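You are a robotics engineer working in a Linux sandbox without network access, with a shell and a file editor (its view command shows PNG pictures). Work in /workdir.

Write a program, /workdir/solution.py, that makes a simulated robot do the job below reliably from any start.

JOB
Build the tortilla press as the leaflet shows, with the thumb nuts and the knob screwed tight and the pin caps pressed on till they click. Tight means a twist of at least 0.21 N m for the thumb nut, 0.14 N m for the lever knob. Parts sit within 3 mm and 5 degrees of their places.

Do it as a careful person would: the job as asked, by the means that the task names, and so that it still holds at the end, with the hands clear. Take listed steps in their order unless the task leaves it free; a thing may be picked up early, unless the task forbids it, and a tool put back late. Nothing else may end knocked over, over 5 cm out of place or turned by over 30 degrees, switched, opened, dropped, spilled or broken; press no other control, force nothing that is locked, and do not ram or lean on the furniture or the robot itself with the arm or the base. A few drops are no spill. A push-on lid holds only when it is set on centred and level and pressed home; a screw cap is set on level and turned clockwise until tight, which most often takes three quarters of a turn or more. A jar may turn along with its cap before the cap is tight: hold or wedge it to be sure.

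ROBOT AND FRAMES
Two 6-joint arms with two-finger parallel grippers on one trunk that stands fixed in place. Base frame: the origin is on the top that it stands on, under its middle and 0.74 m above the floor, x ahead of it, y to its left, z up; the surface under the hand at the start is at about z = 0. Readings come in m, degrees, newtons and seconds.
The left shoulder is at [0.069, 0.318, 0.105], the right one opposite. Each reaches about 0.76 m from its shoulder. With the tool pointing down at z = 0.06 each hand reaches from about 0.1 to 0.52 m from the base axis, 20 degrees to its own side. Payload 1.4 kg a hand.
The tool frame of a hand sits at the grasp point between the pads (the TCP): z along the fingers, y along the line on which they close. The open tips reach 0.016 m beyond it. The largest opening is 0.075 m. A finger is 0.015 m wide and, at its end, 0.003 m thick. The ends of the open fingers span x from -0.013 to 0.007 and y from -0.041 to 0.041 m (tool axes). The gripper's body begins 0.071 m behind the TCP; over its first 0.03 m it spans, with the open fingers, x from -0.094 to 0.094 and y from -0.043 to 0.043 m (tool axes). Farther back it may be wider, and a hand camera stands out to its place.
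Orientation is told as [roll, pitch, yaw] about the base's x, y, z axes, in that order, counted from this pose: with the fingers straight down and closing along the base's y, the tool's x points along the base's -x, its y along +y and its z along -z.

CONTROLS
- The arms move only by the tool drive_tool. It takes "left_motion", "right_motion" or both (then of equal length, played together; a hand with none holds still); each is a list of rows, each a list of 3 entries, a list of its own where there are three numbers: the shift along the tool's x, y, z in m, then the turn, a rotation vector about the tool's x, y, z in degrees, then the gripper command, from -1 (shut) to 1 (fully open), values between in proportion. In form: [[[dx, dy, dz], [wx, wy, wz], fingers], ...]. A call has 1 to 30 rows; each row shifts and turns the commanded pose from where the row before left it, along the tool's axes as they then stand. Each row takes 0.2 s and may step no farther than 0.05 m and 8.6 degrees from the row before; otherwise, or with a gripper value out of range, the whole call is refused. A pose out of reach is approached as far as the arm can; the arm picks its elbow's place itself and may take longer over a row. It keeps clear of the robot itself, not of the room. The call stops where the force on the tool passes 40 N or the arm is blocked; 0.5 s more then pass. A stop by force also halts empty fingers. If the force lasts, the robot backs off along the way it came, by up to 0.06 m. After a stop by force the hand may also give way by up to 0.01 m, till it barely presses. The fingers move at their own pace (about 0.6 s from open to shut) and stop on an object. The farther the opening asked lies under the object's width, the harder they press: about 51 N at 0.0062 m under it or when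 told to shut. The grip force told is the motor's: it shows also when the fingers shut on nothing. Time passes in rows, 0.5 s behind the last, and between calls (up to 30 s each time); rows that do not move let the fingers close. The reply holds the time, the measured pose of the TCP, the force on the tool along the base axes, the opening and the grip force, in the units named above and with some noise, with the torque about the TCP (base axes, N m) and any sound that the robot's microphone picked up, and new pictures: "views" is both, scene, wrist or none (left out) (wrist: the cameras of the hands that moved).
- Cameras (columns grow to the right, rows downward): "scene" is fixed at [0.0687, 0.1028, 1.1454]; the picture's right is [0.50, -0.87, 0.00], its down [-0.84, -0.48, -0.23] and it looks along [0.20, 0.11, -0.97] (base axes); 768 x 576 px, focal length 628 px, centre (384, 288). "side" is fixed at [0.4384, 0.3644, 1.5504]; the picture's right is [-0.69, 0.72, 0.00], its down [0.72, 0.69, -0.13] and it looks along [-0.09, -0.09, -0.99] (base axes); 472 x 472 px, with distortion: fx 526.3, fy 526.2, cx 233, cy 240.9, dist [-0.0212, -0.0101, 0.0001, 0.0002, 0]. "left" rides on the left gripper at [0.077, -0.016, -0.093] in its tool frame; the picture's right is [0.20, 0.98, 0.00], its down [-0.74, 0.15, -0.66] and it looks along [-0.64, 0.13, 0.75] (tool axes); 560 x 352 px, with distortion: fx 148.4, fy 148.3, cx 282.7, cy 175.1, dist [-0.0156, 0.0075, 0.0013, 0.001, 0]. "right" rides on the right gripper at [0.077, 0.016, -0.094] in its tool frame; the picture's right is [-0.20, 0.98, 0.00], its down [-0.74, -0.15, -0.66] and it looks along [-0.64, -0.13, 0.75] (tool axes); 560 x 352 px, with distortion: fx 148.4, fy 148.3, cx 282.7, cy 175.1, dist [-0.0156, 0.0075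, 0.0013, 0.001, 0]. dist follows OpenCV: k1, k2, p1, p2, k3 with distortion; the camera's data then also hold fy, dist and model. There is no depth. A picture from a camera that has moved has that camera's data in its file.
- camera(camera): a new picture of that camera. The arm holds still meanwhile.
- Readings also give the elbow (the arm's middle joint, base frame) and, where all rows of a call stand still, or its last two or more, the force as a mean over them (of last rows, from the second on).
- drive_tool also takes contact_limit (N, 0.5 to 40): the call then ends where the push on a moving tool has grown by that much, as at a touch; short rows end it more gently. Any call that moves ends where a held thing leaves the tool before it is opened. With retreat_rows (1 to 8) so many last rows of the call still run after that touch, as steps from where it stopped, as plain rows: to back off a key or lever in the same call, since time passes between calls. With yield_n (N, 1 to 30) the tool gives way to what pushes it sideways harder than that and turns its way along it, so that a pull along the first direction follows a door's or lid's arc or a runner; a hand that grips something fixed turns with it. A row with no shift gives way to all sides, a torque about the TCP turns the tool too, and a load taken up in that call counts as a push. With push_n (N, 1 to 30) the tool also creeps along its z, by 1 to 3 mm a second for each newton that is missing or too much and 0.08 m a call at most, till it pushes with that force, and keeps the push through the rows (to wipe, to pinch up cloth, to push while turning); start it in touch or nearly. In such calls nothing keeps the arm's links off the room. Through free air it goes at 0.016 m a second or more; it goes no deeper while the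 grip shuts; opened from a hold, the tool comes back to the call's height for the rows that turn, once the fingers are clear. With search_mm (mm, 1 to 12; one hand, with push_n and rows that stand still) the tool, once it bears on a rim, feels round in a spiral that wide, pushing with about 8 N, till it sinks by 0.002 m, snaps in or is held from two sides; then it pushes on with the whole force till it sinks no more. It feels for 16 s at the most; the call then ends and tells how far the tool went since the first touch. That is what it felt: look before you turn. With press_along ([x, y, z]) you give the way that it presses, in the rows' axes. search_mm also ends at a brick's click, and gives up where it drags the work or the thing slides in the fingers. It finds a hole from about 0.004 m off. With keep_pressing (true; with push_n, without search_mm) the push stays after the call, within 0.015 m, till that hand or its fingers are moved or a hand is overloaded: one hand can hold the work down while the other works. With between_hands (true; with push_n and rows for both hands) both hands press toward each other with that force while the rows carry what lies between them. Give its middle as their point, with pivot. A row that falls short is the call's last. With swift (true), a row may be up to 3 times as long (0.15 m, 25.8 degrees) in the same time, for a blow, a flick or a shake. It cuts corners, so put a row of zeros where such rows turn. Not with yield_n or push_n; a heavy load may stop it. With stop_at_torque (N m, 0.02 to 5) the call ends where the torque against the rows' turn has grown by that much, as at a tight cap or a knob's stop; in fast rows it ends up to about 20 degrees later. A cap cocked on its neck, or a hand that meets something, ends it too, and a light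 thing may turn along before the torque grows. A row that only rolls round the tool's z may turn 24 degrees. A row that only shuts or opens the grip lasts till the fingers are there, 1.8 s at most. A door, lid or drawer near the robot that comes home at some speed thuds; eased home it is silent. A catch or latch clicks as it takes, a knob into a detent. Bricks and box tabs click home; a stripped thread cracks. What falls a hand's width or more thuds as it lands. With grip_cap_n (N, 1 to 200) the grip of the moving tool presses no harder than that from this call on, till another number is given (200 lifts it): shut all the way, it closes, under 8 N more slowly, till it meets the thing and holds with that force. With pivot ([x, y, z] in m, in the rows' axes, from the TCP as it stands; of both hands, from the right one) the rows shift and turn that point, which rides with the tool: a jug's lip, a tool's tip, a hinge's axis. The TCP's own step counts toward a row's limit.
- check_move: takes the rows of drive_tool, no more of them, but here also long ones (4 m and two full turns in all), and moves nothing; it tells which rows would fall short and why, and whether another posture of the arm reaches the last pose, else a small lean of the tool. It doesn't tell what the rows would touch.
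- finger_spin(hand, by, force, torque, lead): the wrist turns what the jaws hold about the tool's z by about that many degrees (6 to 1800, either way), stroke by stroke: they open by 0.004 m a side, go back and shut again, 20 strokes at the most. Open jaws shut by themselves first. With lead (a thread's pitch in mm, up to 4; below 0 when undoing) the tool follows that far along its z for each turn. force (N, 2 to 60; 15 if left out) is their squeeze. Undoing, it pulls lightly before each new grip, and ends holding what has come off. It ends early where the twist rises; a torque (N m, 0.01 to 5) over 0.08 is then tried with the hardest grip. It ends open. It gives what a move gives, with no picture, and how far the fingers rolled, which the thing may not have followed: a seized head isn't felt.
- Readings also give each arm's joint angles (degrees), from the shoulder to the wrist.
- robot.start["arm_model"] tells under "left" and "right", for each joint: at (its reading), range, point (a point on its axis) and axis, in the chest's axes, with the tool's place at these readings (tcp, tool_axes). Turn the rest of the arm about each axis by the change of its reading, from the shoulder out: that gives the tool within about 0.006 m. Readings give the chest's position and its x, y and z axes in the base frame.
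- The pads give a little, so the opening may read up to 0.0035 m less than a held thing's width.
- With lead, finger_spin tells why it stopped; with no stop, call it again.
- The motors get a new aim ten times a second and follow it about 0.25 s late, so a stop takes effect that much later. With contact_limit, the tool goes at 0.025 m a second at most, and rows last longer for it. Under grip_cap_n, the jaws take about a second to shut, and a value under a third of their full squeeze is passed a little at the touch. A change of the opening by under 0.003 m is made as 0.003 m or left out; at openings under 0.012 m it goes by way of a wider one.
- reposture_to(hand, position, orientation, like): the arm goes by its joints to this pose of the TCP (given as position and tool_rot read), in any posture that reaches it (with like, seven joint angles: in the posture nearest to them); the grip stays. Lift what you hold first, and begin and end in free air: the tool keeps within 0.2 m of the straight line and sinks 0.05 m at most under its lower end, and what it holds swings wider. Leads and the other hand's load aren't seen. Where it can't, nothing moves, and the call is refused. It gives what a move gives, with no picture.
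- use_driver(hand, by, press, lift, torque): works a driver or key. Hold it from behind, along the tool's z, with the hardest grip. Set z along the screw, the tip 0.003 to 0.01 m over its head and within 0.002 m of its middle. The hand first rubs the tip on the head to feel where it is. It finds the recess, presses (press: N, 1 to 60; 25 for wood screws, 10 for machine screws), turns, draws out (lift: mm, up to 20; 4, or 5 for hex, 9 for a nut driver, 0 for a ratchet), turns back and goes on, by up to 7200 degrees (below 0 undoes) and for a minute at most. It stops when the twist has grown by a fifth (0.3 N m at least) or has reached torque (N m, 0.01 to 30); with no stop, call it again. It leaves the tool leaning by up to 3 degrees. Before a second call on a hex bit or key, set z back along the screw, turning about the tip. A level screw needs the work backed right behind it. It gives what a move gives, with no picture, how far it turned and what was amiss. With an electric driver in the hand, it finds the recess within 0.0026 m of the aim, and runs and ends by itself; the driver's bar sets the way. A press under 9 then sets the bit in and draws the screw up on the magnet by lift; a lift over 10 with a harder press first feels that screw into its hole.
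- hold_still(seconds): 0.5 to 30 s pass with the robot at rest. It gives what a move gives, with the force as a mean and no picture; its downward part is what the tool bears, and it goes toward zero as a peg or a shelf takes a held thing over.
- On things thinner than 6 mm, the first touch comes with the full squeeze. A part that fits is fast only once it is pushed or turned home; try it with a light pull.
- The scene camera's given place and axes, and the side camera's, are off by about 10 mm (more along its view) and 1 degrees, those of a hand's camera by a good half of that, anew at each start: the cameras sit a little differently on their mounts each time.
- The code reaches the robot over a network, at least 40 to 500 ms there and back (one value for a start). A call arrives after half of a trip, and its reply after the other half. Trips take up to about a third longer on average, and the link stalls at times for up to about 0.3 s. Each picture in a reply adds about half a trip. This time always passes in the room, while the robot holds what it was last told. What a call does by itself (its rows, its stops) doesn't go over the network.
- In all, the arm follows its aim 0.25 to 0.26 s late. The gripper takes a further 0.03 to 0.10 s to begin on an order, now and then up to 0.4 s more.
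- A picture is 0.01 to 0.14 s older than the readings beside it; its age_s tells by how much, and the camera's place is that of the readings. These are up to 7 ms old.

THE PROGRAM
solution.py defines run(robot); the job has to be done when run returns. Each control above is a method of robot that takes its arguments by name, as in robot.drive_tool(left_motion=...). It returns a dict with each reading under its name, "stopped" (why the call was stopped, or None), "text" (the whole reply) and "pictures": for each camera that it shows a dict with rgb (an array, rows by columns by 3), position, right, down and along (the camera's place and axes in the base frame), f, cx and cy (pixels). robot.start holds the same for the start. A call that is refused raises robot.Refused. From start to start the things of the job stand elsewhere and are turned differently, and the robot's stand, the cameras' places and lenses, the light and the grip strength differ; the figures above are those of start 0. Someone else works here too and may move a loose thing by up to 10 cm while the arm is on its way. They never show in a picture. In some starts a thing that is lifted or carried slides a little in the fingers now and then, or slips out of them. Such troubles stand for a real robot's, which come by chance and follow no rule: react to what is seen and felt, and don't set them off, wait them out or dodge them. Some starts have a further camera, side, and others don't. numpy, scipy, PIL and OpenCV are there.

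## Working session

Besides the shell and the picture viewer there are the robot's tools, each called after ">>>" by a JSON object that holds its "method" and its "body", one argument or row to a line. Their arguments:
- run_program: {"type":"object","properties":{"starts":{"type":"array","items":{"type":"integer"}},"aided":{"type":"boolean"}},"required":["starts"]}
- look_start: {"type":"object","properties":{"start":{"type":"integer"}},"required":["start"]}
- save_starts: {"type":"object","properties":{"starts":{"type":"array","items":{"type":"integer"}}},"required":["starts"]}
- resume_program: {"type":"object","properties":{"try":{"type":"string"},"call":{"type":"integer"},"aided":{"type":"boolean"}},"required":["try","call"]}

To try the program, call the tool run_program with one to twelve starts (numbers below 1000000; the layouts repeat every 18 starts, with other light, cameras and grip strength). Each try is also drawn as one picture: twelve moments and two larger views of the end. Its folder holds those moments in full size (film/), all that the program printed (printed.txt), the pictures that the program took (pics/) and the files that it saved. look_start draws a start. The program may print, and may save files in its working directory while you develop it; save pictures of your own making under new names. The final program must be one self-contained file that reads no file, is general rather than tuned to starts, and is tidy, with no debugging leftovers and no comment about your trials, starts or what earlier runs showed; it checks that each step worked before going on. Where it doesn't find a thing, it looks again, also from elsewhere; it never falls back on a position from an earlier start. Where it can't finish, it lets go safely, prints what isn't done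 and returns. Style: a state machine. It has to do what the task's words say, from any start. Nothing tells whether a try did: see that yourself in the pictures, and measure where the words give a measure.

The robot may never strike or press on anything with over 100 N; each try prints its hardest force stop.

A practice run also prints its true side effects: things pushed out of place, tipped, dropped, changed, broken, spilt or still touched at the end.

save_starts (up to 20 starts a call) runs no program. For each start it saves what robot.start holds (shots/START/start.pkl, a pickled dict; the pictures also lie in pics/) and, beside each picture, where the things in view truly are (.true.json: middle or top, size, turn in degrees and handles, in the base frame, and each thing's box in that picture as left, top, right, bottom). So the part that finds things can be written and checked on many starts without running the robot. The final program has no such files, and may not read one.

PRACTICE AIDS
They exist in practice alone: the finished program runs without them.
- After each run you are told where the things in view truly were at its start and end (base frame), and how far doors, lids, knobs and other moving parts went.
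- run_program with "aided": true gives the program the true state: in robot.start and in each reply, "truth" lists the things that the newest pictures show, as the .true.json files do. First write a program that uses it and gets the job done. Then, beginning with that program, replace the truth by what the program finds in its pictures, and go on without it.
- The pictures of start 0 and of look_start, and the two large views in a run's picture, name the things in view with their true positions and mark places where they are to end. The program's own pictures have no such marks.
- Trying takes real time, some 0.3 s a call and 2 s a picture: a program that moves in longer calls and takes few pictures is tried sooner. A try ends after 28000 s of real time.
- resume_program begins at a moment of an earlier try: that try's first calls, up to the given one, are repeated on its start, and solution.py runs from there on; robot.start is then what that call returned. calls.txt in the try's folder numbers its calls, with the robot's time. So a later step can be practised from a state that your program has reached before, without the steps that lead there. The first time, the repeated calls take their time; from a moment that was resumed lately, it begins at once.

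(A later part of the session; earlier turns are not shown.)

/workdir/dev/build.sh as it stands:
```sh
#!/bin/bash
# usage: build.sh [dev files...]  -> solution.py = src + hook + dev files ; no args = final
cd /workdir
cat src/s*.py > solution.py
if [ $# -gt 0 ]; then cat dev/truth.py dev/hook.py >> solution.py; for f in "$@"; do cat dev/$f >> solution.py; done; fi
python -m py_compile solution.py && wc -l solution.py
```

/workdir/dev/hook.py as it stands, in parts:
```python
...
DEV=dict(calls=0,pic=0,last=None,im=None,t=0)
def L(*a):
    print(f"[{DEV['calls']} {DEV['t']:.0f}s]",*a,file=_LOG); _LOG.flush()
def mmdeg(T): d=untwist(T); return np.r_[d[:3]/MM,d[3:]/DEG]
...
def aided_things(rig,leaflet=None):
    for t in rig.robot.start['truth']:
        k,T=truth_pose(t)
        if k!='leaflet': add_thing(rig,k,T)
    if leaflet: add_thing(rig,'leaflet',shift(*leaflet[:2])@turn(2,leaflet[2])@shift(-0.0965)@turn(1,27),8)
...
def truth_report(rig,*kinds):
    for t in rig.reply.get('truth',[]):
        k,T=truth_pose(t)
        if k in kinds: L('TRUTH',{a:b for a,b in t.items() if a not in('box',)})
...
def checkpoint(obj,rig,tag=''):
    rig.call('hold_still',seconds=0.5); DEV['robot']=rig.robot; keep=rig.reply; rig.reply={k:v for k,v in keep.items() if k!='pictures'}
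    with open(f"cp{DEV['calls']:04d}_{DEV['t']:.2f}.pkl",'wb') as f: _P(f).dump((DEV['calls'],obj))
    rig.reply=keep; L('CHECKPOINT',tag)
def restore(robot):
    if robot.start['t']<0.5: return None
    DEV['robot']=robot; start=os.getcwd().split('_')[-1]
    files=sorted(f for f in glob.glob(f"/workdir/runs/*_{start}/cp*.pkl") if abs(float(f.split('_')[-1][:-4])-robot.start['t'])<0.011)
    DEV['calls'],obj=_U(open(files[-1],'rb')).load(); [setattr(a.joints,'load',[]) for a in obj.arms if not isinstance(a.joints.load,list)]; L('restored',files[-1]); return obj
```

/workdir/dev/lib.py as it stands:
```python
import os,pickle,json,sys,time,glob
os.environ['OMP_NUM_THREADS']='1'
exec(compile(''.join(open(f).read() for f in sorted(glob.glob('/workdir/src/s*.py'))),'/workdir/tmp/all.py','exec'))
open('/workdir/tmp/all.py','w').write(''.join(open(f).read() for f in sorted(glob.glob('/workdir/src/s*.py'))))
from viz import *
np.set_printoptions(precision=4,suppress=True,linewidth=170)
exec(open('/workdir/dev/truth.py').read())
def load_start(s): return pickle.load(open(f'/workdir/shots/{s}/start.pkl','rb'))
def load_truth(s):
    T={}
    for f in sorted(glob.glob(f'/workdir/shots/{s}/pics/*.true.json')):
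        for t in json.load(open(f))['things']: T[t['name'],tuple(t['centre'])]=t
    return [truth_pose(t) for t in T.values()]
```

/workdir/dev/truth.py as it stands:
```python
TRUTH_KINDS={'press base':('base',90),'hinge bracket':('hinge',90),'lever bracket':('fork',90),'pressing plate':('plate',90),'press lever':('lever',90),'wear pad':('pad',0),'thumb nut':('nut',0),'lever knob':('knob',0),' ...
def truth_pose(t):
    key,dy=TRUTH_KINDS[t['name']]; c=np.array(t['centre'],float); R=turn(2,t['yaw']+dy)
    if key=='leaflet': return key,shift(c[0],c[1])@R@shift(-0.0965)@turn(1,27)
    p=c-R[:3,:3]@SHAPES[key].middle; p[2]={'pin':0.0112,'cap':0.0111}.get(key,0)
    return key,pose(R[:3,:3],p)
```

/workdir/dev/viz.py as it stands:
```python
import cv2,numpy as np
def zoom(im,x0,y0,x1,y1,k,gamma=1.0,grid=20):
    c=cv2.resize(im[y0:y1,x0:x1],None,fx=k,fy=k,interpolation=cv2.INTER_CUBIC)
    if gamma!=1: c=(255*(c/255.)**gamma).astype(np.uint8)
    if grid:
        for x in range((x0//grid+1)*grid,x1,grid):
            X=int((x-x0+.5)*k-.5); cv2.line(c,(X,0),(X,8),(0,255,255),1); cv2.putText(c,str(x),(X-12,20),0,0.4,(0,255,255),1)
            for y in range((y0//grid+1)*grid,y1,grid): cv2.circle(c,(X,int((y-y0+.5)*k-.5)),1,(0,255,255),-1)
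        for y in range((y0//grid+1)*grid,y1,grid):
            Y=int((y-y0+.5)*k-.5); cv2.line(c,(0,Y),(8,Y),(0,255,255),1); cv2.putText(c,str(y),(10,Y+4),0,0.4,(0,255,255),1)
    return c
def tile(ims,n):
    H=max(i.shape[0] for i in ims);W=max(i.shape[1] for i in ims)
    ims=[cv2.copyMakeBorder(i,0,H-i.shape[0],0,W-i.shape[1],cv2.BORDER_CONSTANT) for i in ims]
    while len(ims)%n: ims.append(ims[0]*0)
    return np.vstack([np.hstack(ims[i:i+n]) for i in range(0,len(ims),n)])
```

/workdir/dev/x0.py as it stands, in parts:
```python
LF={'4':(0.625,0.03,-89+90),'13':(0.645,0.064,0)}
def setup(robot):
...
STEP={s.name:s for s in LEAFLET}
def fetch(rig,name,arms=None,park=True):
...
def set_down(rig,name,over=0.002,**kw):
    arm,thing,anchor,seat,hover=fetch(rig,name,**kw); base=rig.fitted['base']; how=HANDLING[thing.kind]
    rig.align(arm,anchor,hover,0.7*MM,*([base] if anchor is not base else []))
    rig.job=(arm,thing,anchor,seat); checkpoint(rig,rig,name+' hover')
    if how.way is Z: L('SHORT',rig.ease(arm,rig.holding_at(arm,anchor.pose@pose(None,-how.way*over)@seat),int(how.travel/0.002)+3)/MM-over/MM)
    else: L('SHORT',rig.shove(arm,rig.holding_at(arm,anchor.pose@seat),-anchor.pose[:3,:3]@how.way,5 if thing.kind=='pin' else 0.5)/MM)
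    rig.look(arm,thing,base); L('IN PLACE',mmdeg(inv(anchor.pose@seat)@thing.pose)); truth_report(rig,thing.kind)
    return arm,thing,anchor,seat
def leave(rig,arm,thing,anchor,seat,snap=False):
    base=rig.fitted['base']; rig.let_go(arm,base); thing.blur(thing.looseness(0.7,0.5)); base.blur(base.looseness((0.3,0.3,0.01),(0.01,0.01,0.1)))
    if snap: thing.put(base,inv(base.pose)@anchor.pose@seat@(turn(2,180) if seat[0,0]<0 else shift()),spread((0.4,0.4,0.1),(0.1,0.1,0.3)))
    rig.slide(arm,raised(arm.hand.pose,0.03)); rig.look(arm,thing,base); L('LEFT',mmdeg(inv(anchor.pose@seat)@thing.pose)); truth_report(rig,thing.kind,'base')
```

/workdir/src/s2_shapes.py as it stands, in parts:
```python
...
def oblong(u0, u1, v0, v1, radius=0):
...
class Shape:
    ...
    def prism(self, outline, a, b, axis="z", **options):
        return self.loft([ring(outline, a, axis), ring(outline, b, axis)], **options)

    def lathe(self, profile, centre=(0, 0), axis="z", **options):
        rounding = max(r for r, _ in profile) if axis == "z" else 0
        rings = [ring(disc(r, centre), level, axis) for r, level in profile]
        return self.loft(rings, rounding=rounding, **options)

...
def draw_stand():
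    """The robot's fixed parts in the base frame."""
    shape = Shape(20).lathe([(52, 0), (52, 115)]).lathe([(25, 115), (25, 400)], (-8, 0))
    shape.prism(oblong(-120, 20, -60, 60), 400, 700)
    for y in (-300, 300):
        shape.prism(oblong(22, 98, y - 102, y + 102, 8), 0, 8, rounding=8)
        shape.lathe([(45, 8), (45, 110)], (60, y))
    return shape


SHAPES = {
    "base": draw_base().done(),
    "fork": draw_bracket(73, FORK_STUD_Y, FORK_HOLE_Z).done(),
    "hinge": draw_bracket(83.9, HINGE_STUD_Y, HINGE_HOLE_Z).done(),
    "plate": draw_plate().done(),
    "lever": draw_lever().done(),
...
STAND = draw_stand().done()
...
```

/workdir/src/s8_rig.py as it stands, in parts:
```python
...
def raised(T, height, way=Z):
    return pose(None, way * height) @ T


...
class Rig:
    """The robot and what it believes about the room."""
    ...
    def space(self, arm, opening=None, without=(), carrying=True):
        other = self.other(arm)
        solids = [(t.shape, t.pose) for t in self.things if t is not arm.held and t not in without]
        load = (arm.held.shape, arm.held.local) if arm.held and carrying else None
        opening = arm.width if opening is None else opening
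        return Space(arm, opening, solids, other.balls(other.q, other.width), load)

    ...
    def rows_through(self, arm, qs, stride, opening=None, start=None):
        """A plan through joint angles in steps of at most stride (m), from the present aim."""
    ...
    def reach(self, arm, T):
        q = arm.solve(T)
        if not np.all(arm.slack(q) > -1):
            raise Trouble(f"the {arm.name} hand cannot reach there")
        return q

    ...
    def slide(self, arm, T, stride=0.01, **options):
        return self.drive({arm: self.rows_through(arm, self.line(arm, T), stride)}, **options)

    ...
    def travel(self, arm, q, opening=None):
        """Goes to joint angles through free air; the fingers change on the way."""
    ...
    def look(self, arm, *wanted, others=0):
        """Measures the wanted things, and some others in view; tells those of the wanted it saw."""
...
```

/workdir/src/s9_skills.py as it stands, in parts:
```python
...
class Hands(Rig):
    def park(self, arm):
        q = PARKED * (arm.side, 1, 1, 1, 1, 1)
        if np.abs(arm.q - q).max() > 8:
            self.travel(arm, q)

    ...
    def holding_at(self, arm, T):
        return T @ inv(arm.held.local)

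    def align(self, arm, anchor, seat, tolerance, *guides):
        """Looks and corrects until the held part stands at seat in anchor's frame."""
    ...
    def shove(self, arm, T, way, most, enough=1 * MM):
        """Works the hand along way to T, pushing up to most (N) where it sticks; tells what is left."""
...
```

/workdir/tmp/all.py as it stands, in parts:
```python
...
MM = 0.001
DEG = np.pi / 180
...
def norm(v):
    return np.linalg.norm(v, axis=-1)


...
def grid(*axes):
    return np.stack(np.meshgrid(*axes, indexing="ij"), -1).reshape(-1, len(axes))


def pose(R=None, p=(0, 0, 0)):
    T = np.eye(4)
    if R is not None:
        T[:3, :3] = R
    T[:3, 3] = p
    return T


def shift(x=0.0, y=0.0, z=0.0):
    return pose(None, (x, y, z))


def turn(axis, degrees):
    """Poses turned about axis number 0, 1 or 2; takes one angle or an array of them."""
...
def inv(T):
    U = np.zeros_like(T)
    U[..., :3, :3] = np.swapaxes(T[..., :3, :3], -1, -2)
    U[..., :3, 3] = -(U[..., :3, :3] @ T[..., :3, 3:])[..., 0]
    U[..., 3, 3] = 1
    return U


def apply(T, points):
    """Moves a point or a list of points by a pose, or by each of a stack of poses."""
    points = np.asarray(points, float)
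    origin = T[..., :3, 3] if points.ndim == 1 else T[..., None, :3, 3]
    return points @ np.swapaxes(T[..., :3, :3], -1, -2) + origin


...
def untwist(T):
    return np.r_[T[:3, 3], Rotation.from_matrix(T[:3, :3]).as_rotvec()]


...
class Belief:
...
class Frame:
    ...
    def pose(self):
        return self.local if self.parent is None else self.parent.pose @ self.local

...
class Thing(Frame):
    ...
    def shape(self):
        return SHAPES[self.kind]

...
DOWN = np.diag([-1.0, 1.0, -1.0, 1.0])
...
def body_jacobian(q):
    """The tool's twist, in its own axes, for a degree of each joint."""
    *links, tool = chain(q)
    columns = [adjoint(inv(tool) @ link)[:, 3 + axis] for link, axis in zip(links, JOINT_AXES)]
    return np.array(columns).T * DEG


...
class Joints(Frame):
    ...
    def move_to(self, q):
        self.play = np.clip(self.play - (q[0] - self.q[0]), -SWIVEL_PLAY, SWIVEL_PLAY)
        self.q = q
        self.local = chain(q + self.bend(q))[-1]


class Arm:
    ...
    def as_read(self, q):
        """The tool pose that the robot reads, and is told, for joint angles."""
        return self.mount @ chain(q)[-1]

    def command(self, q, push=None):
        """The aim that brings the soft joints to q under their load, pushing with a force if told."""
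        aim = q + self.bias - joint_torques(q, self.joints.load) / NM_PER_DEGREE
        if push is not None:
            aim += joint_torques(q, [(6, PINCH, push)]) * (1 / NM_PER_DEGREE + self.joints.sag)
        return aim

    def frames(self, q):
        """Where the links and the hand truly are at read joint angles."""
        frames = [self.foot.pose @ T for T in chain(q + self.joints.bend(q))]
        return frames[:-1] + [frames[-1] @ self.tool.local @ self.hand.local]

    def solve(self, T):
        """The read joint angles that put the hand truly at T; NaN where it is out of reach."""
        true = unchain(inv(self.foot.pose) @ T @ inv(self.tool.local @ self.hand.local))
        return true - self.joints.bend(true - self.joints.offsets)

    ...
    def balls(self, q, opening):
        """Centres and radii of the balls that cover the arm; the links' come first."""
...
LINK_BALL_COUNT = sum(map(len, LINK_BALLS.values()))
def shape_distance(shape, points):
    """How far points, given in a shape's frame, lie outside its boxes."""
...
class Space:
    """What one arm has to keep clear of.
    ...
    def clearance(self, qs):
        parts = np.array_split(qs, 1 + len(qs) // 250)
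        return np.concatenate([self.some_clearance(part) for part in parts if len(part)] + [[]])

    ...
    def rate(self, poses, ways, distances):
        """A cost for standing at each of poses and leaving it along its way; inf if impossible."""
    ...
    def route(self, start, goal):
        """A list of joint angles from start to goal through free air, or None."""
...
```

View /workdir/tmp/a.png

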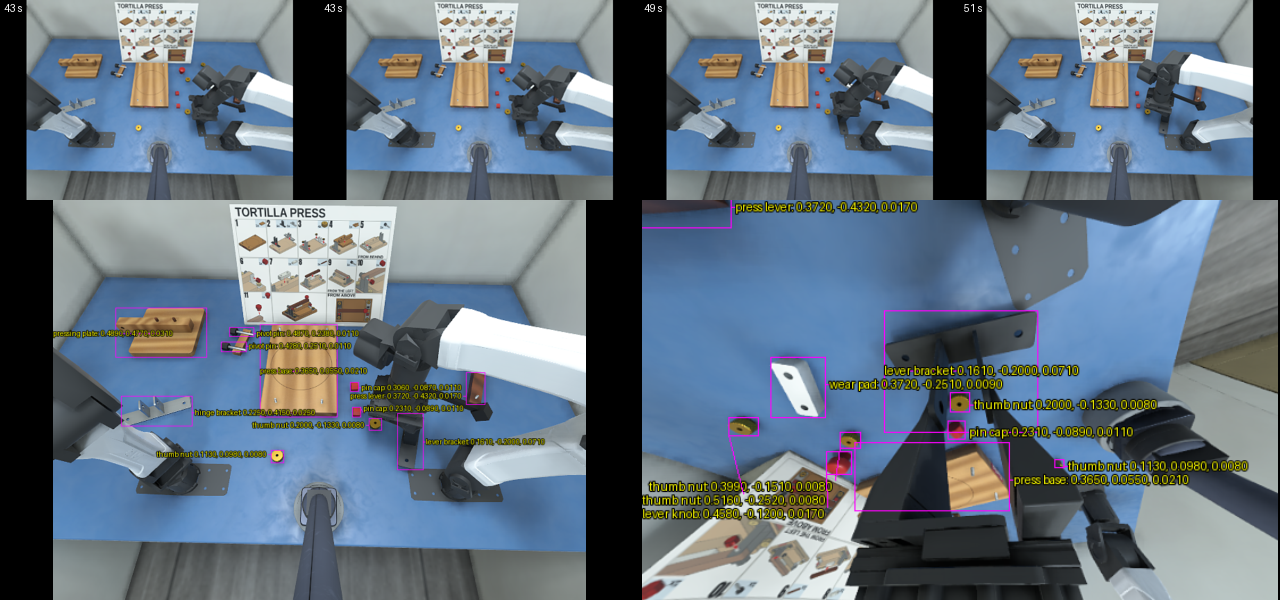

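```bash
cd /workdir/dev; tail -3 ../runs/021_start4/joints.txt | cut -c1-300; python - <<'E'
from lib import *
v=pickle.load(open('/workdir/runs/021_start4/view0025.pkl','rb'))
st=load_start(4); B=Belief(); arm=Arm(B,'right',st)
rows=[l.split() for l in open('/workdir/runs/021_start4/joints.txt')]
for r in rows[-2:]:
    q=np.array(r[4:10],float); c,rad=arm.balls(q,0.0374)
    print(q, 'stand',shape_distance(STAND,c[2:]).__sub__(rad[2:]).min(), np.argmin(shape_distance(STAND,c[2:])-rad[2:])+2,len(c))
    for i in range(4): d=norm(c[LINK_BALL_COUNT:]-c[i])-rad[LINK_BALL_COUNT:]-rad[i]; print(i,d.min(),d.argmin())
    print('lens',c[-4],'tcp',arm.frames(q)[-1][:3,3])
print(v['arms']['right'][2][:3,3], v['things'][v['arms']['right'][4]][1])
im=cv2.imread('/workdir/runs/021_start4/film/11_51s.png'); im0=cv2.imread('/workdir/runs/021_start4/film/10_49s.png'); print(im.shape)
h,w=im.shape[:2]
cv2.imwrite('/workdir/tmp/a.png',np.hstack([zoom(i,int(w*.55),int(h*.25),w,int(h*.9),2,0.7,0) for i in (im0,im)]))
E
```

```text
right 2 0.0 1 48.63094062451861 -30.738445754439915 46.397296052559184 64.2107189608935 11.66686657295803 -47.08548105808065 48.59544188437397 -30.92249742468064 46.5024052508727 64.05185187984384 11.735926487825651 -47.12457093278601 -0.1 0.1 0.0 -0.02 0.01 0.04
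right 6 0.32 1 48.5183802559247 -30.211361339010274 39.09347624411965 71.15465883360709 11.681184313147828 -47.2270701458162 48.48596828672533 -30.790815820233767 37.7054759654681 71.67718394558838 11.873836888151121 -47.32533353599916 -1.1 -0.2 -8.9 0.11 -0.28 -0.01
right 16 0.32 1 51.72927360867966 -14.134704812448946 31.652324816064283 76.61077921280972 1.2650465655206728 -25.13530228437157 61.70725601231999 27.08976172181909 -22.65565908398711 76.88645295854099 -11.17132723314391 58.300607855936754 -0.1 0.5 -2.9 0.1 -0.05 -0.06
[ 48.5184 -30.2114  39.0935  71.1547  11.6812 -47.2271] stand 0.06655404743692267 106 110
0 0.03156205956733889 92
1 0.0535555377061845 92
2 0.09510790040364554 92
3 0.13664196549700675 92
lens [ 0.1542 -0.2964  0.1859] tcp [ 0.1575 -0.1868  0.1083]
[ 51.7293 -14.1347  31.6523  76.6108   1.265  -25.1353] stand 0.08711057887067139 106 110
0 0.018898381113672244 92
1 0.016630509999848872 92
2 0.048464972429361666 92
3 0.08771215037797044 92
lens [ 0.1348 -0.2657  0.2146] tcp [ 0.1641 -0.1922  0.1061]
[ 0.1465 -0.2864  0.1684] [[ 0.0648  0.9979  0.0067  0.156 ]
 [-0.9979  0.0648  0.0038 -0.1896]
 [ 0.0033 -0.007   1.      0.0307]
 [ 0.      0.      0.      1.    ]]
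(400, 640, 3)
```

View /workdir/tmp/a.png

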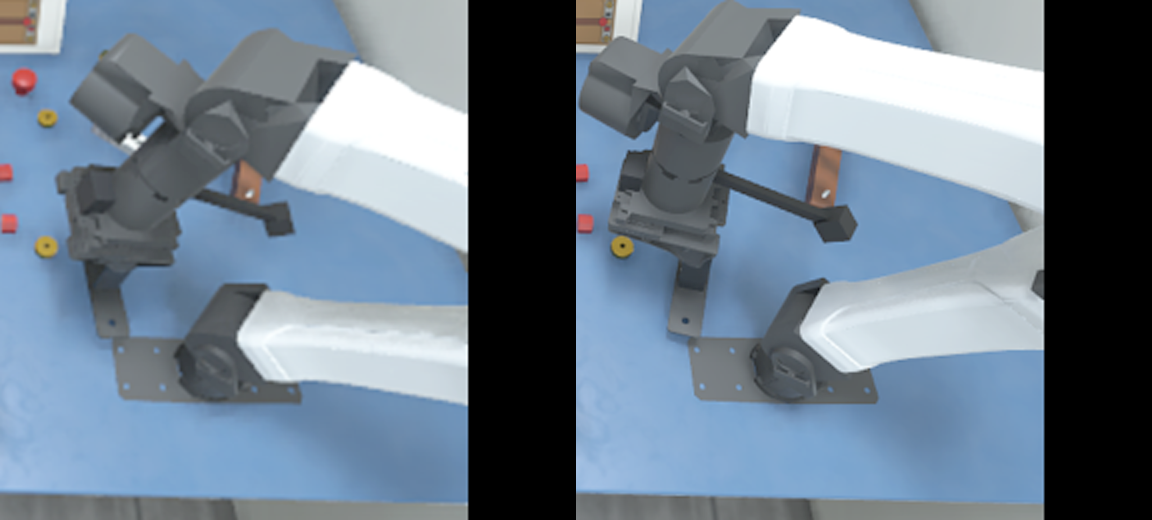

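```bash
cd /workdir/dev; cat > t_rp.py <<'E'
from lib import *
v=pickle.load(open('/workdir/runs/021_start4/view0025.pkl','rb'))
st=load_start(4); B=Belief(); arm=Arm(B,'right',st); q,w,cam,hand,held=v['arms']['right']
arm.camera.local=inv(hand)@cam; print(arm.camera.local[:3,3])
arm.joints.move_to(q); arm.foot.local=hand@inv(arm.joints.local)
sp=Space(arm,w,[(SHAPES[k],T) for i,(k,T,p) in enumerate(v['things']) if i!=held],None,(SHAPES['fork'],inv(hand)@v['things'][held][1]))
path=sp.route(q,np.array([61.7,27.5,-21.6,76.4,-11.2,58.3])); print(path)
for a,b in zip(path[:2],path[1:3]):
  for qq in np.linspace(a,b,7):
    c,rad=arm.balls(qq,w); own=np.array([norm(c[LINK_BALL_COUNT:]-c[i])-rad[LINK_BALL_COUNT:]-rad[i] for i in range(4)])
    J=body_jacobian(qq)/DEG; Fm=np.linalg.inv(J).T[:3]
    print(qq.round(1),sp.clearance(qq[None]).round(3),own.min().round(3),'N/Nm',norm(Fm.T).round(1))
E
python t_rp.py; grep -h "dq=" ../runs/021_start4/log.txt | tail -1 | cut -c150-900; sed -n 26p ../runs/021_start4/calls.txt
```

```text
[ 0.0773  0.0167 -0.0827]
[[ 48.5184 -30.2114  39.0935  71.1547  11.6812 -47.2271]
 [ 61.7     27.5    -21.6     76.4    -11.2     58.3   ]]
[ 48.5 -30.2  39.1  71.2  11.7 -47.2] [0.024] 0.028 N/Nm [6.6 4.2 4.6 4.5 1.1 6.6]
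[ 50.7 -20.6  29.   72.    7.9 -29.6] [0.028] 0.028 N/Nm [5.2 3.9 4.9 4.2 0.9 5.2]
[ 52.9 -11.   18.9  72.9   4.1 -12.1] [0.04] 0.045 N/Nm [4.3 3.8 5.3 4.  0.7 4.3]
[55.1 -1.4  8.7 73.8  0.2  5.5] [0.04] 0.074 N/Nm [3.6 3.8 5.7 4.  0.6 3.6]
[57.3  8.3 -1.4 74.7 -3.6 23.1] [0.04] 0.119 N/Nm [3.1 3.9 6.4 4.1 0.5 3.1]
[ 59.5  17.9 -11.5  75.5  -7.4  40.7] [0.022] 0.164 N/Nm [2.8 4.2 7.2 4.4 0.4 2.8]
[ 61.7  27.5 -21.6  76.4 -11.2  58.3] [0.006] 0.185 N/Nm [2.5 4.6 8.5 4.9 0.3 2.5]
9] M=[0.1, -0.05, -0.06] w=37.4/49.9  stopped in row 5 (right hand): the force on the tool passed its limit at 40 N (the readings are from after the stop); the commanded pose is now the measured one head pan, tilt: [1.0, 59.8] | stops so far: 1, the hardest at 40 N | stopped in row 5 (right hand): the force on the tool passed its limit at 40 N (the readings are from after the stop); the commanded pose is now the measured one
26 51.4 s drive_tool
```

```bash
cd /workdir; cat >> dev/hook.py <<'E'
_drive=Rig.drive
def drive(self,plans,**o):
    q0={a:(a.q.copy(),a.aim.copy()) for a in plans}
    st=_drive(self,plans,**o)
    if st and 'torque' not in st:
        for a,p in plans.items():
            L('PLAN from',q0[a][0].round(1),'now',a.q.round(1)); [L('  row',i+1,x[0].round(1),(a.as_read(x[0])[:3,3]/MM).round(0)) for i,x in enumerate(p[:30])]
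    return st
Rig.drive=drive
E
cat > dev/x8.py <<'E'
def run(robot):
    rig=setup(robot)
    for n in('lever bracket',): leave(rig,*set_down(rig,n),snap=True)
E
dev/build.sh x0.py x8.py
```

```text
1665 solution.py
```

>>> {"method": "run_program", "body": {
  "starts": [4],
  "aided": true
}}

```text
start 4: the program crashed; ended at 51 s after 26 calls; force stops 1, the hardest at 40 N; side effects: press lever bracket is still touched; picture: runs/022_start4/film.png
truly, at the start (base frame, m): press base middle [0.365, 0.055, 0.021], turned -90.0 degrees; hinge bracket middle [0.225, 0.415, 0.025], turned 111.0 degrees; lever bracket middle [0.156, -0.19, 0.046], turned -176.0 degrees; pressing plate middle [0.489, 0.477, 0.031], turned 1.0 degrees; pivot pin middle [0.428, 0.251, 0.011], turned 21.0 degrees; wear pad middle [0.372, -0.251, 0.009], turned -128.0 degrees; press lever middle [0.372, -0.432, 0.017], turned 69.0 degrees; pivot pin middle [0.487, 0.238, 0.011], turned 21.0 degrees; thumb nut middle [0.113, 0.098, 0.008], turned 131.0 degrees; thumb nut middle [0.399, -0.151, 0.008], turned -117.0 degrees; thumb nut middle [0.2, -0.133, 0.008], turned -106.0 degrees; thumb nut middle [0.516, -0.252, 0.008], turned 173.0 degrees; pin cap middle [0.231, -0.089, 0.011], turned -30.0 degrees; pin cap middle [0.306, -0.087, 0.011], turned -23.0 degrees; lever knob middle [0.458, -0.12, 0.017], turned 1.0 degrees; pin rest middle [0.455, 0.234, 0.007], turned -103.0 degrees
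truly, at the end (base frame, m): press base middle [0.365, 0.055, 0.021], turned -90.0 degrees; hinge bracket middle [0.225, 0.415, 0.025], turned 111.0 degrees; lever bracket middle [0.161, -0.2, 0.07], turned 164.0 degrees; pressing plate middle [0.489, 0.477, 0.031], turned 1.0 degrees; pivot pin middle [0.428, 0.251, 0.011], turned 21.0 degrees; wear pad middle [0.372, -0.251, 0.009], turned -128.0 degrees; press lever middle [0.372, -0.432, 0.017], turned 69.0 degrees; pivot pin middle [0.487, 0.238, 0.011], turned 21.0 degrees; thumb nut middle [0.113, 0.098, 0.008], turned 131.0 degrees; thumb nut middle [0.399, -0.151, 0.008], turned -117.0 degrees; thumb nut middle [0.2, -0.133, 0.008], turned -106.0 degrees; thumb nut middle [0.516, -0.252, 0.008], turned 173.0 degrees; pin cap middle [0.231, -0.089, 0.011], turned -30.0 degrees; pin cap middle [0.306, -0.087, 0.011], turned -23.0 degrees; lever knob middle [0.458, -0.12, 0.017], turned 1.0 degrees
Traceback (most recent call last):
  File "solution.py", line 1665, in run
    for n in('lever bracket',): leave(rig,*set_down(rig,n),snap=True)
                                           ~~~~~~~~^^^^^^^
  File "solution.py", line 1652, in set_down
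    arm,thing,anchor,seat,hover=fetch(rig,name,**kw); base=rig.fitted['base']; how=HANDLING[thing.kind]
                                ~~~~~^^^^^^^^^^^^^^^
  File "solution.py", line 1648, in fetch
    rig.travel(arm,rig.reach(arm,rig.holding_at(arm,anchor.pose@hover)))
    ~~~~~~~~~~^^^^^^^^^^^^^^^^^^^^^^^^^^^^^^^^^^^^^^^^^^^^^^^^^^^^^^^^^^
  File "solution.py", line 1301, in travel
    raise Trouble(f"the {arm.name} arm was stopped: {stopped}")
<run_path>.Trouble: the right arm was stopped: stopped in row 6 (right hand): the force on the tool passed its limit at 40 N (the readings are from after the stop); the commanded pose is now the measured one
```

```bash
cd /workdir; grep -A12 PLAN runs/022_start4/log.txt; grep CHOICE runs/022_start4/log.txt; python -c "
import pickle;s=pickle.load(open('shots/4/start.pkl','rb'));print(s['arm_model']['right'] if 0 else [(j['at'],j['range']) for j in s['arm_model']['right']['joints']] if 'joints' in s['arm_model']['right'] else s['arm_model']['right'])"
```

```text
[26 51s] PLAN from [ 48.7 -30.6  39.2  71.   11.7 -47. ] now [ 52.1 -14.2  31.9  76.5   1.2 -25.1]
[26 51s]   row 1 [ 49.8 -27.3  34.4  71.5  10.2 -40. ] [ 165. -173.  125.]
[26 51s]   row 2 [ 50.7 -23.6  31.   71.6   8.7 -33.4] [ 170. -163.  130.]
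[26 51s]   row 3 [ 51.5 -19.9  27.1  72.    7.2 -26.8] [ 176. -153.  137.]
[26 51s]   row 4 [ 52.3 -16.3  23.3  72.5   5.8 -20.2] [ 181. -141.  144.]
[26 51s]   row 5 [ 53.2 -12.6  19.4  72.9   4.3 -13.6] [ 186. -128.  149.]
[26 51s]   row 6 [54.  -9.  15.6 73.4  2.8 -7. ] [ 192. -114.  153.]
[26 51s]   row 7 [54.8 -5.3 11.7 73.8  1.4 -0.5] [197. -99. 156.]
[26 51s]   row 8 [55.7 -1.7  7.9 74.2 -0.1  6.1] [202. -83. 158.]
[26 51s]   row 9 [56.5  1.9  4.  74.6 -1.5 12.7] [208. -67. 159.]
[26 51s]   row 10 [57.3  5.6  0.2 75.  -3.  19.2] [213. -50. 158.]
[26 51s]   row 11 [58.2  9.2 -3.7 75.3 -4.5 25.8] [219. -32. 157.]
[26 51s]   row 12 [59.  12.9 -7.5 75.7 -5.9 32.4] [224. -15. 155.]
[16 31s] CHOICE lever bracket right 0.31965547246824977 [   0.52    0.     76.93 -178.46    0.     23.49] [   0.    0.   -0.    0.   -0. -180.]
{'at': [0.38, 26.67, 0.0, 73.29, 81.85, 89.58, 0.13], 'range': [[-148.0, 173.0], [-88.0, 118.0], [0.0, 0.0], [2.0, 175.0], [-88.0, 88.0], [2.0, 178.0], [-118.0, 118.0]], 'point': [[0.06, -0.3, -0.0409], [0.08, -0.2998, 0.0], [0.08, -0.2998, 0.0], [0.1985, -0.2991, 0.2359], [0.4502, -0.2974, 0.2527], [0.4873, -0.2972, 0.1775], [0.4467, -0.2972, 0.1434]], 'axis': [[0.0, 0.0, 1.0], [-0.0066, 1.0, 0.0], [0.0, 0.0, 0.0], [-0.0066, 1.0, 0.0], [-0.0066, 1.0, 0.0], [-0.9995, -0.0065, 0.0315], [-0.0315, 0.0071, -0.9995]], 'slides': [False, False, False, False, False, False, False], 'tcp': [0.3986, -0.2965, 0.0139], 'tool_axes': [[-0.9995, -0.0043, 0.0315], [-0.0041, 1.0, 0.0073], [-0.0315, 0.0071, -0.9995]]}
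```

```bash
cd /workdir; cat > dev/x9.py <<'E'
def run(robot):
    rig=Hands(robot); arm=rig.arms[1]; arm.aim=np.array([48.6,-31.1,37.8,71.5,11.8,-47.2]); arm.opening=0
    rows=[[49.8,-27.3,34.4,71.5,10.2,-40],[50.7,-23.6,31,71.6,8.7,-33.4],[51.5,-19.9,27.1,72,7.2,-26.8],[52.3,-16.3,23.3,72.5,5.8,-20.2],[53.2,-12.6,19.4,72.9,4.3,-13.6],[54,-9,15.6,73.4,2.8,-7]]
    for r in rows:
        st=rig.drive({arm:rig.rows_through(arm,[np.array(r)],0.008)}); truth_report(rig,'fork'); print(rig.reply['text'][-400:])
        L(arm.q, rig.reply['right_joint angles'])
        if st: break
    robot.camera(camera='right'); robot.camera(camera='scene')
E
dev/build.sh x0.py x9.py
```

```text
1670 solution.py
```

>>> {"method": "resume_program", "body": {
  "try": "022_start4",
  "call": 25,
  "aided": true
}}

```text
start 4: the program ran to its end; ended at 54 s after 6 calls; force stops 1, the hardest at 40 N; side effects: press lever bracket is still touched; picture: runs/023_start4/film.png
truly, at the start (base frame, m): press base middle [0.365, 0.055, 0.021], turned -90.0 degrees; hinge bracket middle [0.225, 0.415, 0.025], turned 111.0 degrees; lever bracket middle [0.156, -0.19, 0.046], turned -176.0 degrees; pressing plate middle [0.489, 0.477, 0.031], turned 1.0 degrees; pivot pin middle [0.428, 0.251, 0.011], turned 21.0 degrees; wear pad middle [0.372, -0.251, 0.009], turned -128.0 degrees; press lever middle [0.372, -0.432, 0.017], turned 69.0 degrees; pivot pin middle [0.487, 0.238, 0.011], turned 21.0 degrees; thumb nut middle [0.113, 0.098, 0.008], turned 131.0 degrees; thumb nut middle [0.399, -0.151, 0.008], turned -117.0 degrees; thumb nut middle [0.2, -0.133, 0.008], turned -106.0 degrees; thumb nut middle [0.516, -0.252, 0.008], turned 173.0 degrees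; pin cap middle [0.231, -0.089, 0.011], turned -30.0 degrees; pin cap middle [0.306, -0.087, 0.011], turned -23.0 degrees; lever knob middle [0.458, -0.12, 0.017], turned 1.0 degrees; pin rest middle [0.455, 0.234, 0.007], turned -103.0 degrees
truly, at the end (base frame, m): press base middle [0.365, 0.055, 0.021], turned -90.0 degrees; hinge bracket middle [0.225, 0.415, 0.025], turned 111.0 degrees; lever bracket middle [0.162, -0.201, 0.07], turned 165.0 degrees; pressing plate middle [0.489, 0.477, 0.031], turned 1.0 degrees; pivot pin middle [0.428, 0.251, 0.011], turned 21.0 degrees; wear pad middle [0.372, -0.251, 0.009], turned -128.0 degrees; press lever middle [0.372, -0.432, 0.017], turned 69.0 degrees; pivot pin middle [0.487, 0.238, 0.011], turned 21.0 degrees; thumb nut middle [0.113, 0.098, 0.008], turned 131.0 degrees; thumb nut middle [0.399, -0.151, 0.008], turned -117.0 degrees; thumb nut middle [0.2, -0.133, 0.008], turned -106.0 degrees; thumb nut middle [0.516, -0.252, 0.008], turned 173.0 degrees; pin cap middle [0.231, -0.089, 0.011], turned -30.0 degrees; pin cap middle [0.306, -0.087, 0.011], turned -23.0 degrees; lever knob middle [0.458, -0.12, 0.017], turned 1.0 degrees
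-2.2, -4.5, -14.6]
right_wrist_torque: [0.19, -0.65, 0.16]
right_width: 0.0374
right_finger_force: 50.0
right_joint angles: [49.8, -26.4, 0.0, 127.6, 71.5, 81.1, -41.3]
right_elbow: [-0.003, -0.3741, 0.341]
right joints allow a turn about the tool's z of: [180.0, -80.0]
chest position: [0.0, 0.0001, 0.1049]
chest axes: [[1.0, 0.0, 0.0], [0.0, 1.0, 0.0], [0.0, 0.0, 1.0]]
head pan, tilt: [1.0, 59.8]
-4.9, -8.2, -20.0]
right_wrist_torque: [0.01, -0.72, 0.37]
right_width: 0.0377
right_finger_force: 49.5
right_joint angles: [50.6, -22.5, 0.0, 125.4, 73.3, 84.0, -35.4]
right_elbow: [0.0079, -0.3629, 0.349]
right joints allow a turn about the tool's z of: [170.0, -90.0]
chest position: [0.0, 0.0001, 0.1049]
chest axes: [[1.0, 0.0, 0.0], [0.0, 1.0, 0.0], [0.0, 0.0, 1.0]]
head pan, tilt: [1.0, 59.8]
-2.5, -6.7, -23.5]
right_wrist_torque: [-0.07, -0.95, 0.58]
right_width: 0.0382
right_finger_force: 49.7
right_joint angles: [51.5, -18.1, 0.0, 122.7, 75.8, 86.7, -29.4]
right_elbow: [0.021, -0.349, 0.3558]
right joints allow a turn about the tool's z of: [160.0, -90.0]
chest position: [0.0, 0.0001, 0.1049]
chest axes: [[1.0, 0.0, 0.0], [0.0, 1.0, 0.0], [0.0, 0.0, 1.0]]
head pan, tilt: [1.0, 59.8]
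0.3601]
right joints allow a turn about the tool's z of: [160.0, -100.0]
chest position: [0.0, 0.0001, 0.1049]
chest axes: [[1.0, 0.0, 0.0], [0.0, 1.0, 0.0], [0.0, 0.0, 1.0]]
head pan, tilt: [1.0, 59.8]
stops so far: 1, the hardest at 40 N
stopped in row 2 (right hand): the force on the tool passed its limit at 40 N (the readings are from after the stop); the commanded pose is now the measured one
```

```bash
cd /workdir; cut -c1-230 runs/023_start4/log.txt | head -30
```

```text
[1 50s] drive_tool r n=2 p=[ 160.31 -186.74  106.39] lag=[ -3.77 -11.79 -16.6 ] dq=[ 0.01  0.98  3.16 -0.03 -1.36 -1.31] F=[-2.2, -4.5, -14.6] M=[0.19, -0.65, 0.16] w=37.4/50.0   head pan, tilt: [1.0, 59.8]
[1 50s] TRUTH {'name': 'lever bracket', 'centre': [0.159, -0.192, 0.074], 'size': [0.146, 0.036, 0.091], 'yaw': 179.0, 'tilt': 5, 'foot_top_z': [0.026, 0.122]}
[1 50s] [ 49.81 -26.32  37.56  71.47   8.84 -41.31] [49.8, -26.4, 0.0, 127.6, 71.5, 81.1, -41.3]
[2 51s] drive_tool r n=2 p=[ 161.9  -189.68  107.87] lag=[ -7.38 -24.58 -21.15] dq=[-0.19  1.03  4.37  1.73 -2.75 -2.04] F=[-4.9, -8.2, -20.0] M=[0.01, -0.72, 0.37] w=37.7/49.5   head pan, tilt: [1.0, 59.8]
[2 51s] TRUTH {'name': 'lever bracket', 'centre': [0.161, -0.197, 0.075], 'size': [0.146, 0.036, 0.091], 'yaw': 174.0, 'tilt': 7, 'foot_top_z': [0.027, 0.122]}
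[2 51s] [ 50.51 -22.57  35.37  73.33   5.95 -35.44] [50.6, -22.5, 0.0, 125.4, 73.3, 84.0, -35.4]
[3 52s] drive_tool r n=2 p=[ 161.93 -190.99  109.93] lag=[-13.25 -37.18 -26.4 ] dq=[ 0.09  1.76  5.66  3.77 -3.86 -2.56] F=[-2.5, -6.7, -23.5] M=[-0.07, -0.95, 0.58] w=38.2/49.7   head pan, tilt: [1.0, 59.8]
[3 52s] TRUTH {'name': 'lever bracket', 'centre': [0.161, -0.201, 0.076], 'size': [0.146, 0.036, 0.091], 'yaw': 168.0, 'tilt': 9, 'foot_top_z': [0.026, 0.126]}
[3 52s] [ 51.59 -18.14  32.76  75.77   3.34 -29.36] [51.5, -18.1, 0.0, 122.7, 75.8, 86.7, -29.4]
[4 53s] drive_tool r n=2 p=[ 170.95 -176.8   116.93] lag=[ -9.29 -34.64 -25.41] dq=[ 0.08  1.63  5.39  3.18 -3.8  -4.23] F=[2.7, 3.5, 3.1] M=[0.04, 0.08, -0.04] w=37.4/49.6  stopped in row 2 (right hand): the force on the tool pas
[4 53s] PLAN from [ 51.6 -18.1  32.8  75.8   3.3 -29.4] now [ 52.4 -14.7  28.7  75.7   2.  -24.4]
[4 53s]   row 1 [ 51.9 -18.1  25.2  72.2   6.5 -23.5] [ 178. -147.  141.]
[4 53s]   row 2 [ 52.3 -16.3  23.3  72.5   5.8 -20.2] [ 181. -141.  144.]
[4 53s] TRUTH {'name': 'lever bracket', 'centre': [0.17, -0.184, 0.08], 'size': [0.146, 0.036, 0.091], 'yaw': 164.0, 'tilt': 5, 'foot_top_z': [0.033, 0.127]}
[4 53s] [ 52.38 -14.67  28.69  75.68   2.   -24.43] [52.3, -14.7, 0.0, 118.7, 75.7, 88.0, -24.5]
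```

```bash
cd /workdir; cat > dev/x9.py <<'E'
def run(robot):
    rig=Hands(robot); aided_things(rig,LF['4']); arm=rig.arms[0]; rig.park(rig.arms[1])
    for x,y in ((0.09,0.0),(0.07,-0.1),(0.09,-0.205),(0.11,-0.205),(0.06,-0.18)):
        sp=rig.space(arm,0.0); opts=grid(np.arange(0,360,15),(0,-15,-30,-45,-60,15))
        poses=shift(x,y,0.03)@turn(2,opts[:,0])@turn(1,opts[:,1])@DOWN
        c=sp.rate(poses,Z,(0,0.05,0.1)); 
        if not np.isfinite(c.min()): L('none',x,y); continue
        T=poses[(c+np.abs(opts[:,1])/90).argmin()]; T=T@shift(z=-0.016)
        try:
            rig.travel(arm,rig.reach(arm,raised(T,0.1)),0.0)
            step=untwist(inv(arm.as_read(arm.aim))@arm.as_read(arm.solve(T)))
            L('CHECK',x,y,robot.check_move(left_motion=[[(step[:3]/5).tolist(),[0,0,0],-1]]*5)['text'])
            st=rig.slide(arm,T,0.005,contact_limit=6); L('TOUCH',x,y,apply(arm.hand.pose,(0,0,0.016)),st)
            rig.slide(arm,raised(T,0.1))
        except Trouble as e: L(e)
E
dev/build.sh x0.py x9.py
```

```text
1677 solution.py
```

>>> {"method": "run_program", "body": {
  "starts": [13],
  "aided": true
}}

```text
start 13: the program ran to its end; ended at 47 s after 26 calls; force stops 0; side effects: none; picture: runs/024_start13/film.png
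truly, at the start (base frame, m): press base middle [0.311, 0.042, 0.021], turned -84.0 degrees; hinge bracket middle [0.194, 0.382, 0.025], turned -180.0 degrees; lever bracket middle [0.233, -0.162, 0.046], turned -6.0 degrees; pressing plate middle [0.459, 0.417, 0.031], turned -88.0 degrees; pivot pin middle [0.376, 0.227, 0.011], turned 50.0 degrees; wear pad middle [0.299, -0.251, 0.009], turned 5.0 degrees; press lever middle [0.261, -0.462, 0.017], turned 143.0 degrees; pivot pin middle [0.433, 0.244, 0.011], turned 50.0 degrees; thumb nut middle [0.205, 0.195, 0.008], turned 153.0 degrees; thumb nut middle [0.509, 0.155, 0.008], turned 55.0 degrees; thumb nut middle [0.118, -0.195, 0.008], turned -166.0 degrees; thumb nut middle [0.407, -0.22, 0.008], turned -107.0 degrees; pin cap middle [0.261, -0.109, 0.011], turned -24.0 degrees; pin cap middle [0.374, -0.132, 0.011], turned -42.0 degrees; lever knob middle [0.474, -0.286, 0.017], turned 180.0 degrees; pin rest middle [0.408, 0.225, 0.007], turned -73.0 degrees
truly, at the end (base frame, m): press base middle [0.311, 0.042, 0.021], turned -84.0 degrees; hinge bracket middle [0.194, 0.382, 0.025], turned -180.0 degrees; lever bracket middle [0.233, -0.162, 0.046], turned -6.0 degrees; pressing plate middle [0.459, 0.417, 0.031], turned -88.0 degrees; pivot pin middle [0.376, 0.227, 0.011], turned 50.0 degrees; wear pad middle [0.299, -0.251, 0.009], turned 5.0 degrees; press lever middle [0.261, -0.462, 0.017], turned 143.0 degrees; pivot pin middle [0.433, 0.244, 0.011], turned 50.0 degrees; thumb nut middle [0.205, 0.195, 0.008], turned 153.0 degrees; thumb nut middle [0.509, 0.155, 0.008], turned 55.0 degrees; thumb nut middle [0.118, -0.195, 0.008], turned -166.0 degrees; pin cap middle [0.261, -0.109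, 0.011], turned -24.0 degrees; lever knob middle [0.474, -0.286, 0.017], turned 180.0 degrees
```

```bash
cd /workdir; grep -v "  row\|drive_tool" runs/024_start13/log.txt | cut -c1-330 | head -30
```

```text
[1 1s] reposture_to r n=0 p=[ 398.3  -296.29  115.75] lag=[ 0.1  0.2 -0.1] dq=[ 0.03  0.02 -0.01 -0.01  0.    0.03] F=[-0.4, 0.3, -0.4] M=[0.0, -0.02, -0.02] w=74.9/0.0   
[3 5s] reposture_to l n=0 p=[396.38 296.15 108.78] lag=[ 0.  -0.3 -0. ] dq=[-0.06  0.   -0.    0.    0.    0.04] F=[-0.7, -0.4, -0.3] M=[0.01, 0.0, -0.01] w=74.9/0.2   
[4 9s] CHECK 0.09 0.0 every row is in reach
[5 14s] TOUCH 0.09 0.0 [ 0.09 -0.    0.03] None
[7 20s] CHECK 0.07 -0.1 every row is in reach
[8 21s] PLAN from [ -76.    19.3   -9.7   75.8  -14.7 -106.4] now [ -76.    19.1   -9.1   74.8  -14.8 -106.5]
[8 21s] TOUCH 0.07 -0.1 [ 0.07 -0.1   0.13] stopped in row 3 (left hand): the force on the tool changed by as much as was asked; the commanded pose now lies on the row's line, as far along as the tool got
[10 23s] reposture_to l n=0 p=[ 73.91 -98.16 146.72] lag=[ 0.73 -0.22  1.26] dq=[ 0.19  0.38 -0.76  0.7  -0.22  0.18] F=[1.2, -1.0, 0.8] M=[0.02, -0.04, 0.0] w=0.0/41.8   
[11 31s] CHECK 0.09 -0.205 left hand would fall short: row 4, 5 (row 4: the arm would meet the robot's body; short by 0.007 m and 0.0 degrees; no clear posture reaches the last pose from here)
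[12 32s] PLAN from [-77.2  31.7 -24.9  53.7 -36.7  48.1] now [-77.2  31.6 -24.2  53.  -36.6  48. ]
[12 32s] TOUCH 0.09 -0.205 [ 0.09 -0.21  0.13] stopped in row 2 (left hand): the force on the tool changed by as much as was asked; the commanded pose now lies on the row's line, as far along as the tool got
[14 34s] reposture_to l n=0 p=[  97.57 -196.76  143.25] lag=[-0.07  0.25  1.93] dq=[-0.02 -0.2  -0.09  0.09  0.09 -0.13] F=[2.6, -6.5, 2.2] M=[0.03, 0.0, -0.04] w=0.0/42.4   
[15 36s] CHECK 0.11 -0.205 every row is in reach
[16 37s] PLAN from [-80.3  40.3 -44.4  68.7 -19.3  35.8] now [-80.4  40.4 -44.6  68.5 -19.1  35.6]
[16 37s] TOUCH 0.11 -0.205 [ 0.11 -0.21  0.13] stopped in row 2 (left hand): the force on the tool changed by as much as was asked; the commanded pose now lies on the row's line, as far along as the tool got
[18 39s] reposture_to l n=0 p=[ 113.57 -197.99  145.17] lag=[0.39 0.18 1.29] dq=[ 0.12  0.96 -2.07  1.61 -0.26  0.24] F=[-2.2, 8.5, -4.8] M=[-0.08, 0.02, -0.01] w=0.0/41.6   
[19 44s] CHECK 0.06 -0.18 left hand would fall short: row 5 (row 5: the arm would meet the robot's body; short by 0.02 m and 0.0 degrees; no clear posture reaches the last pose from here)
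[20 46s] PLAN from [ -80.1   40.1  -41.4   85.6  -14.3 -110.4] now [ -80.1   40.   -41.2   85.2  -14.3 -110.3]
[20 46s] TOUCH 0.06 -0.18 [ 0.06 -0.18  0.13] stopped in row 2 (left hand): the force on the tool changed by as much as was asked; the commanded pose now lies on the row's line, as far along as the tool got
```

```bash
cd /workdir; python - <<'E'
s=open('src/s2_shapes.py').read()
s=s.replace('''        shape.prism(oblong(22, 98, y - 102, y + 102, 8), 0, 8, rounding=8)
        shape.lathe([(45, 8), (45, 110)], (60, y))''','''        shape.prism(oblong(22, 98, y - 103, y + 103), 27, 66)
        shape.lathe([(45, 0), (45, 110)], (60, y))''')
open('src/s2_shapes.py','w').write(s)
E
cat > dev/x10.py <<'E'
def run(robot):
    rig=restore(robot); left,right=rig.arms; pin=left.held; base=rig.fitted['base']
    arm,cap,anchor,seat,hover=fetch(rig,'hinge cap',[right],park=False)
    rig.align(arm,anchor,hover,0.7*MM,base); rig.job=(arm,cap,anchor,seat); checkpoint(rig,rig,'cap hover')
    way=anchor.pose[:3,1]
    L('SHORT',rig.shove(arm,rig.holding_at(arm,anchor.pose@seat),way,1.6)/MM)
    rig.look(arm,cap,base); rig.look(left,pin,base); L('CAP',mmdeg(inv(anchor.pose@seat)@cap.pose),'PIN',mmdeg(inv(anchor.pose@STEP['hinge pin'].seat)@pin.pose)); truth_report(rig,'cap','pin')
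    checkpoint(rig,rig,'cap loose')
    for f in (2,4,6,8,10,12,15,18,22,26):
        T=rig.holding_at(arm,anchor.pose@seat); qs={right:rig.reach(right,T),left:rig.reach(left,rig.holding_at(left,anchor.pose@rig.job0))} if 0 else {right:rig.reach(right,T),left:DEV.setdefault('ql',left.q)}
        plans={a:[(x,a.opening) for x in np.linspace(a.aim,a.command(qs[a],way*s),4)[1:]]+[(a.command(qs[a],way*s),a.opening)]*2 for a,s in((right,f),(left,-f-1))}
        st=rig.drive(plans); L('F',f,'CAP',mmdeg(inv(anchor.pose@seat)@cap.pose),'PIN',mmdeg(inv(anchor.pose@STEP['hinge pin'].seat)@pin.pose)); truth_report(rig,'cap','pin')
        if st or 'click' in rig.reply['text']: print(rig.reply['text'][-300:]); break
    plans={a:[(x,a.opening) for x in np.linspace(a.aim,a.command(qs[a]),10)[1:]] for a in rig.arms}; rig.drive(plans); truth_report(rig,'cap','pin')
    rig.look(arm,cap,base); rig.look(left,pin,base); checkpoint(rig,rig,'cap pressed')
E
dev/build.sh x0.py x10.py
```

```text
1677 solution.py
```

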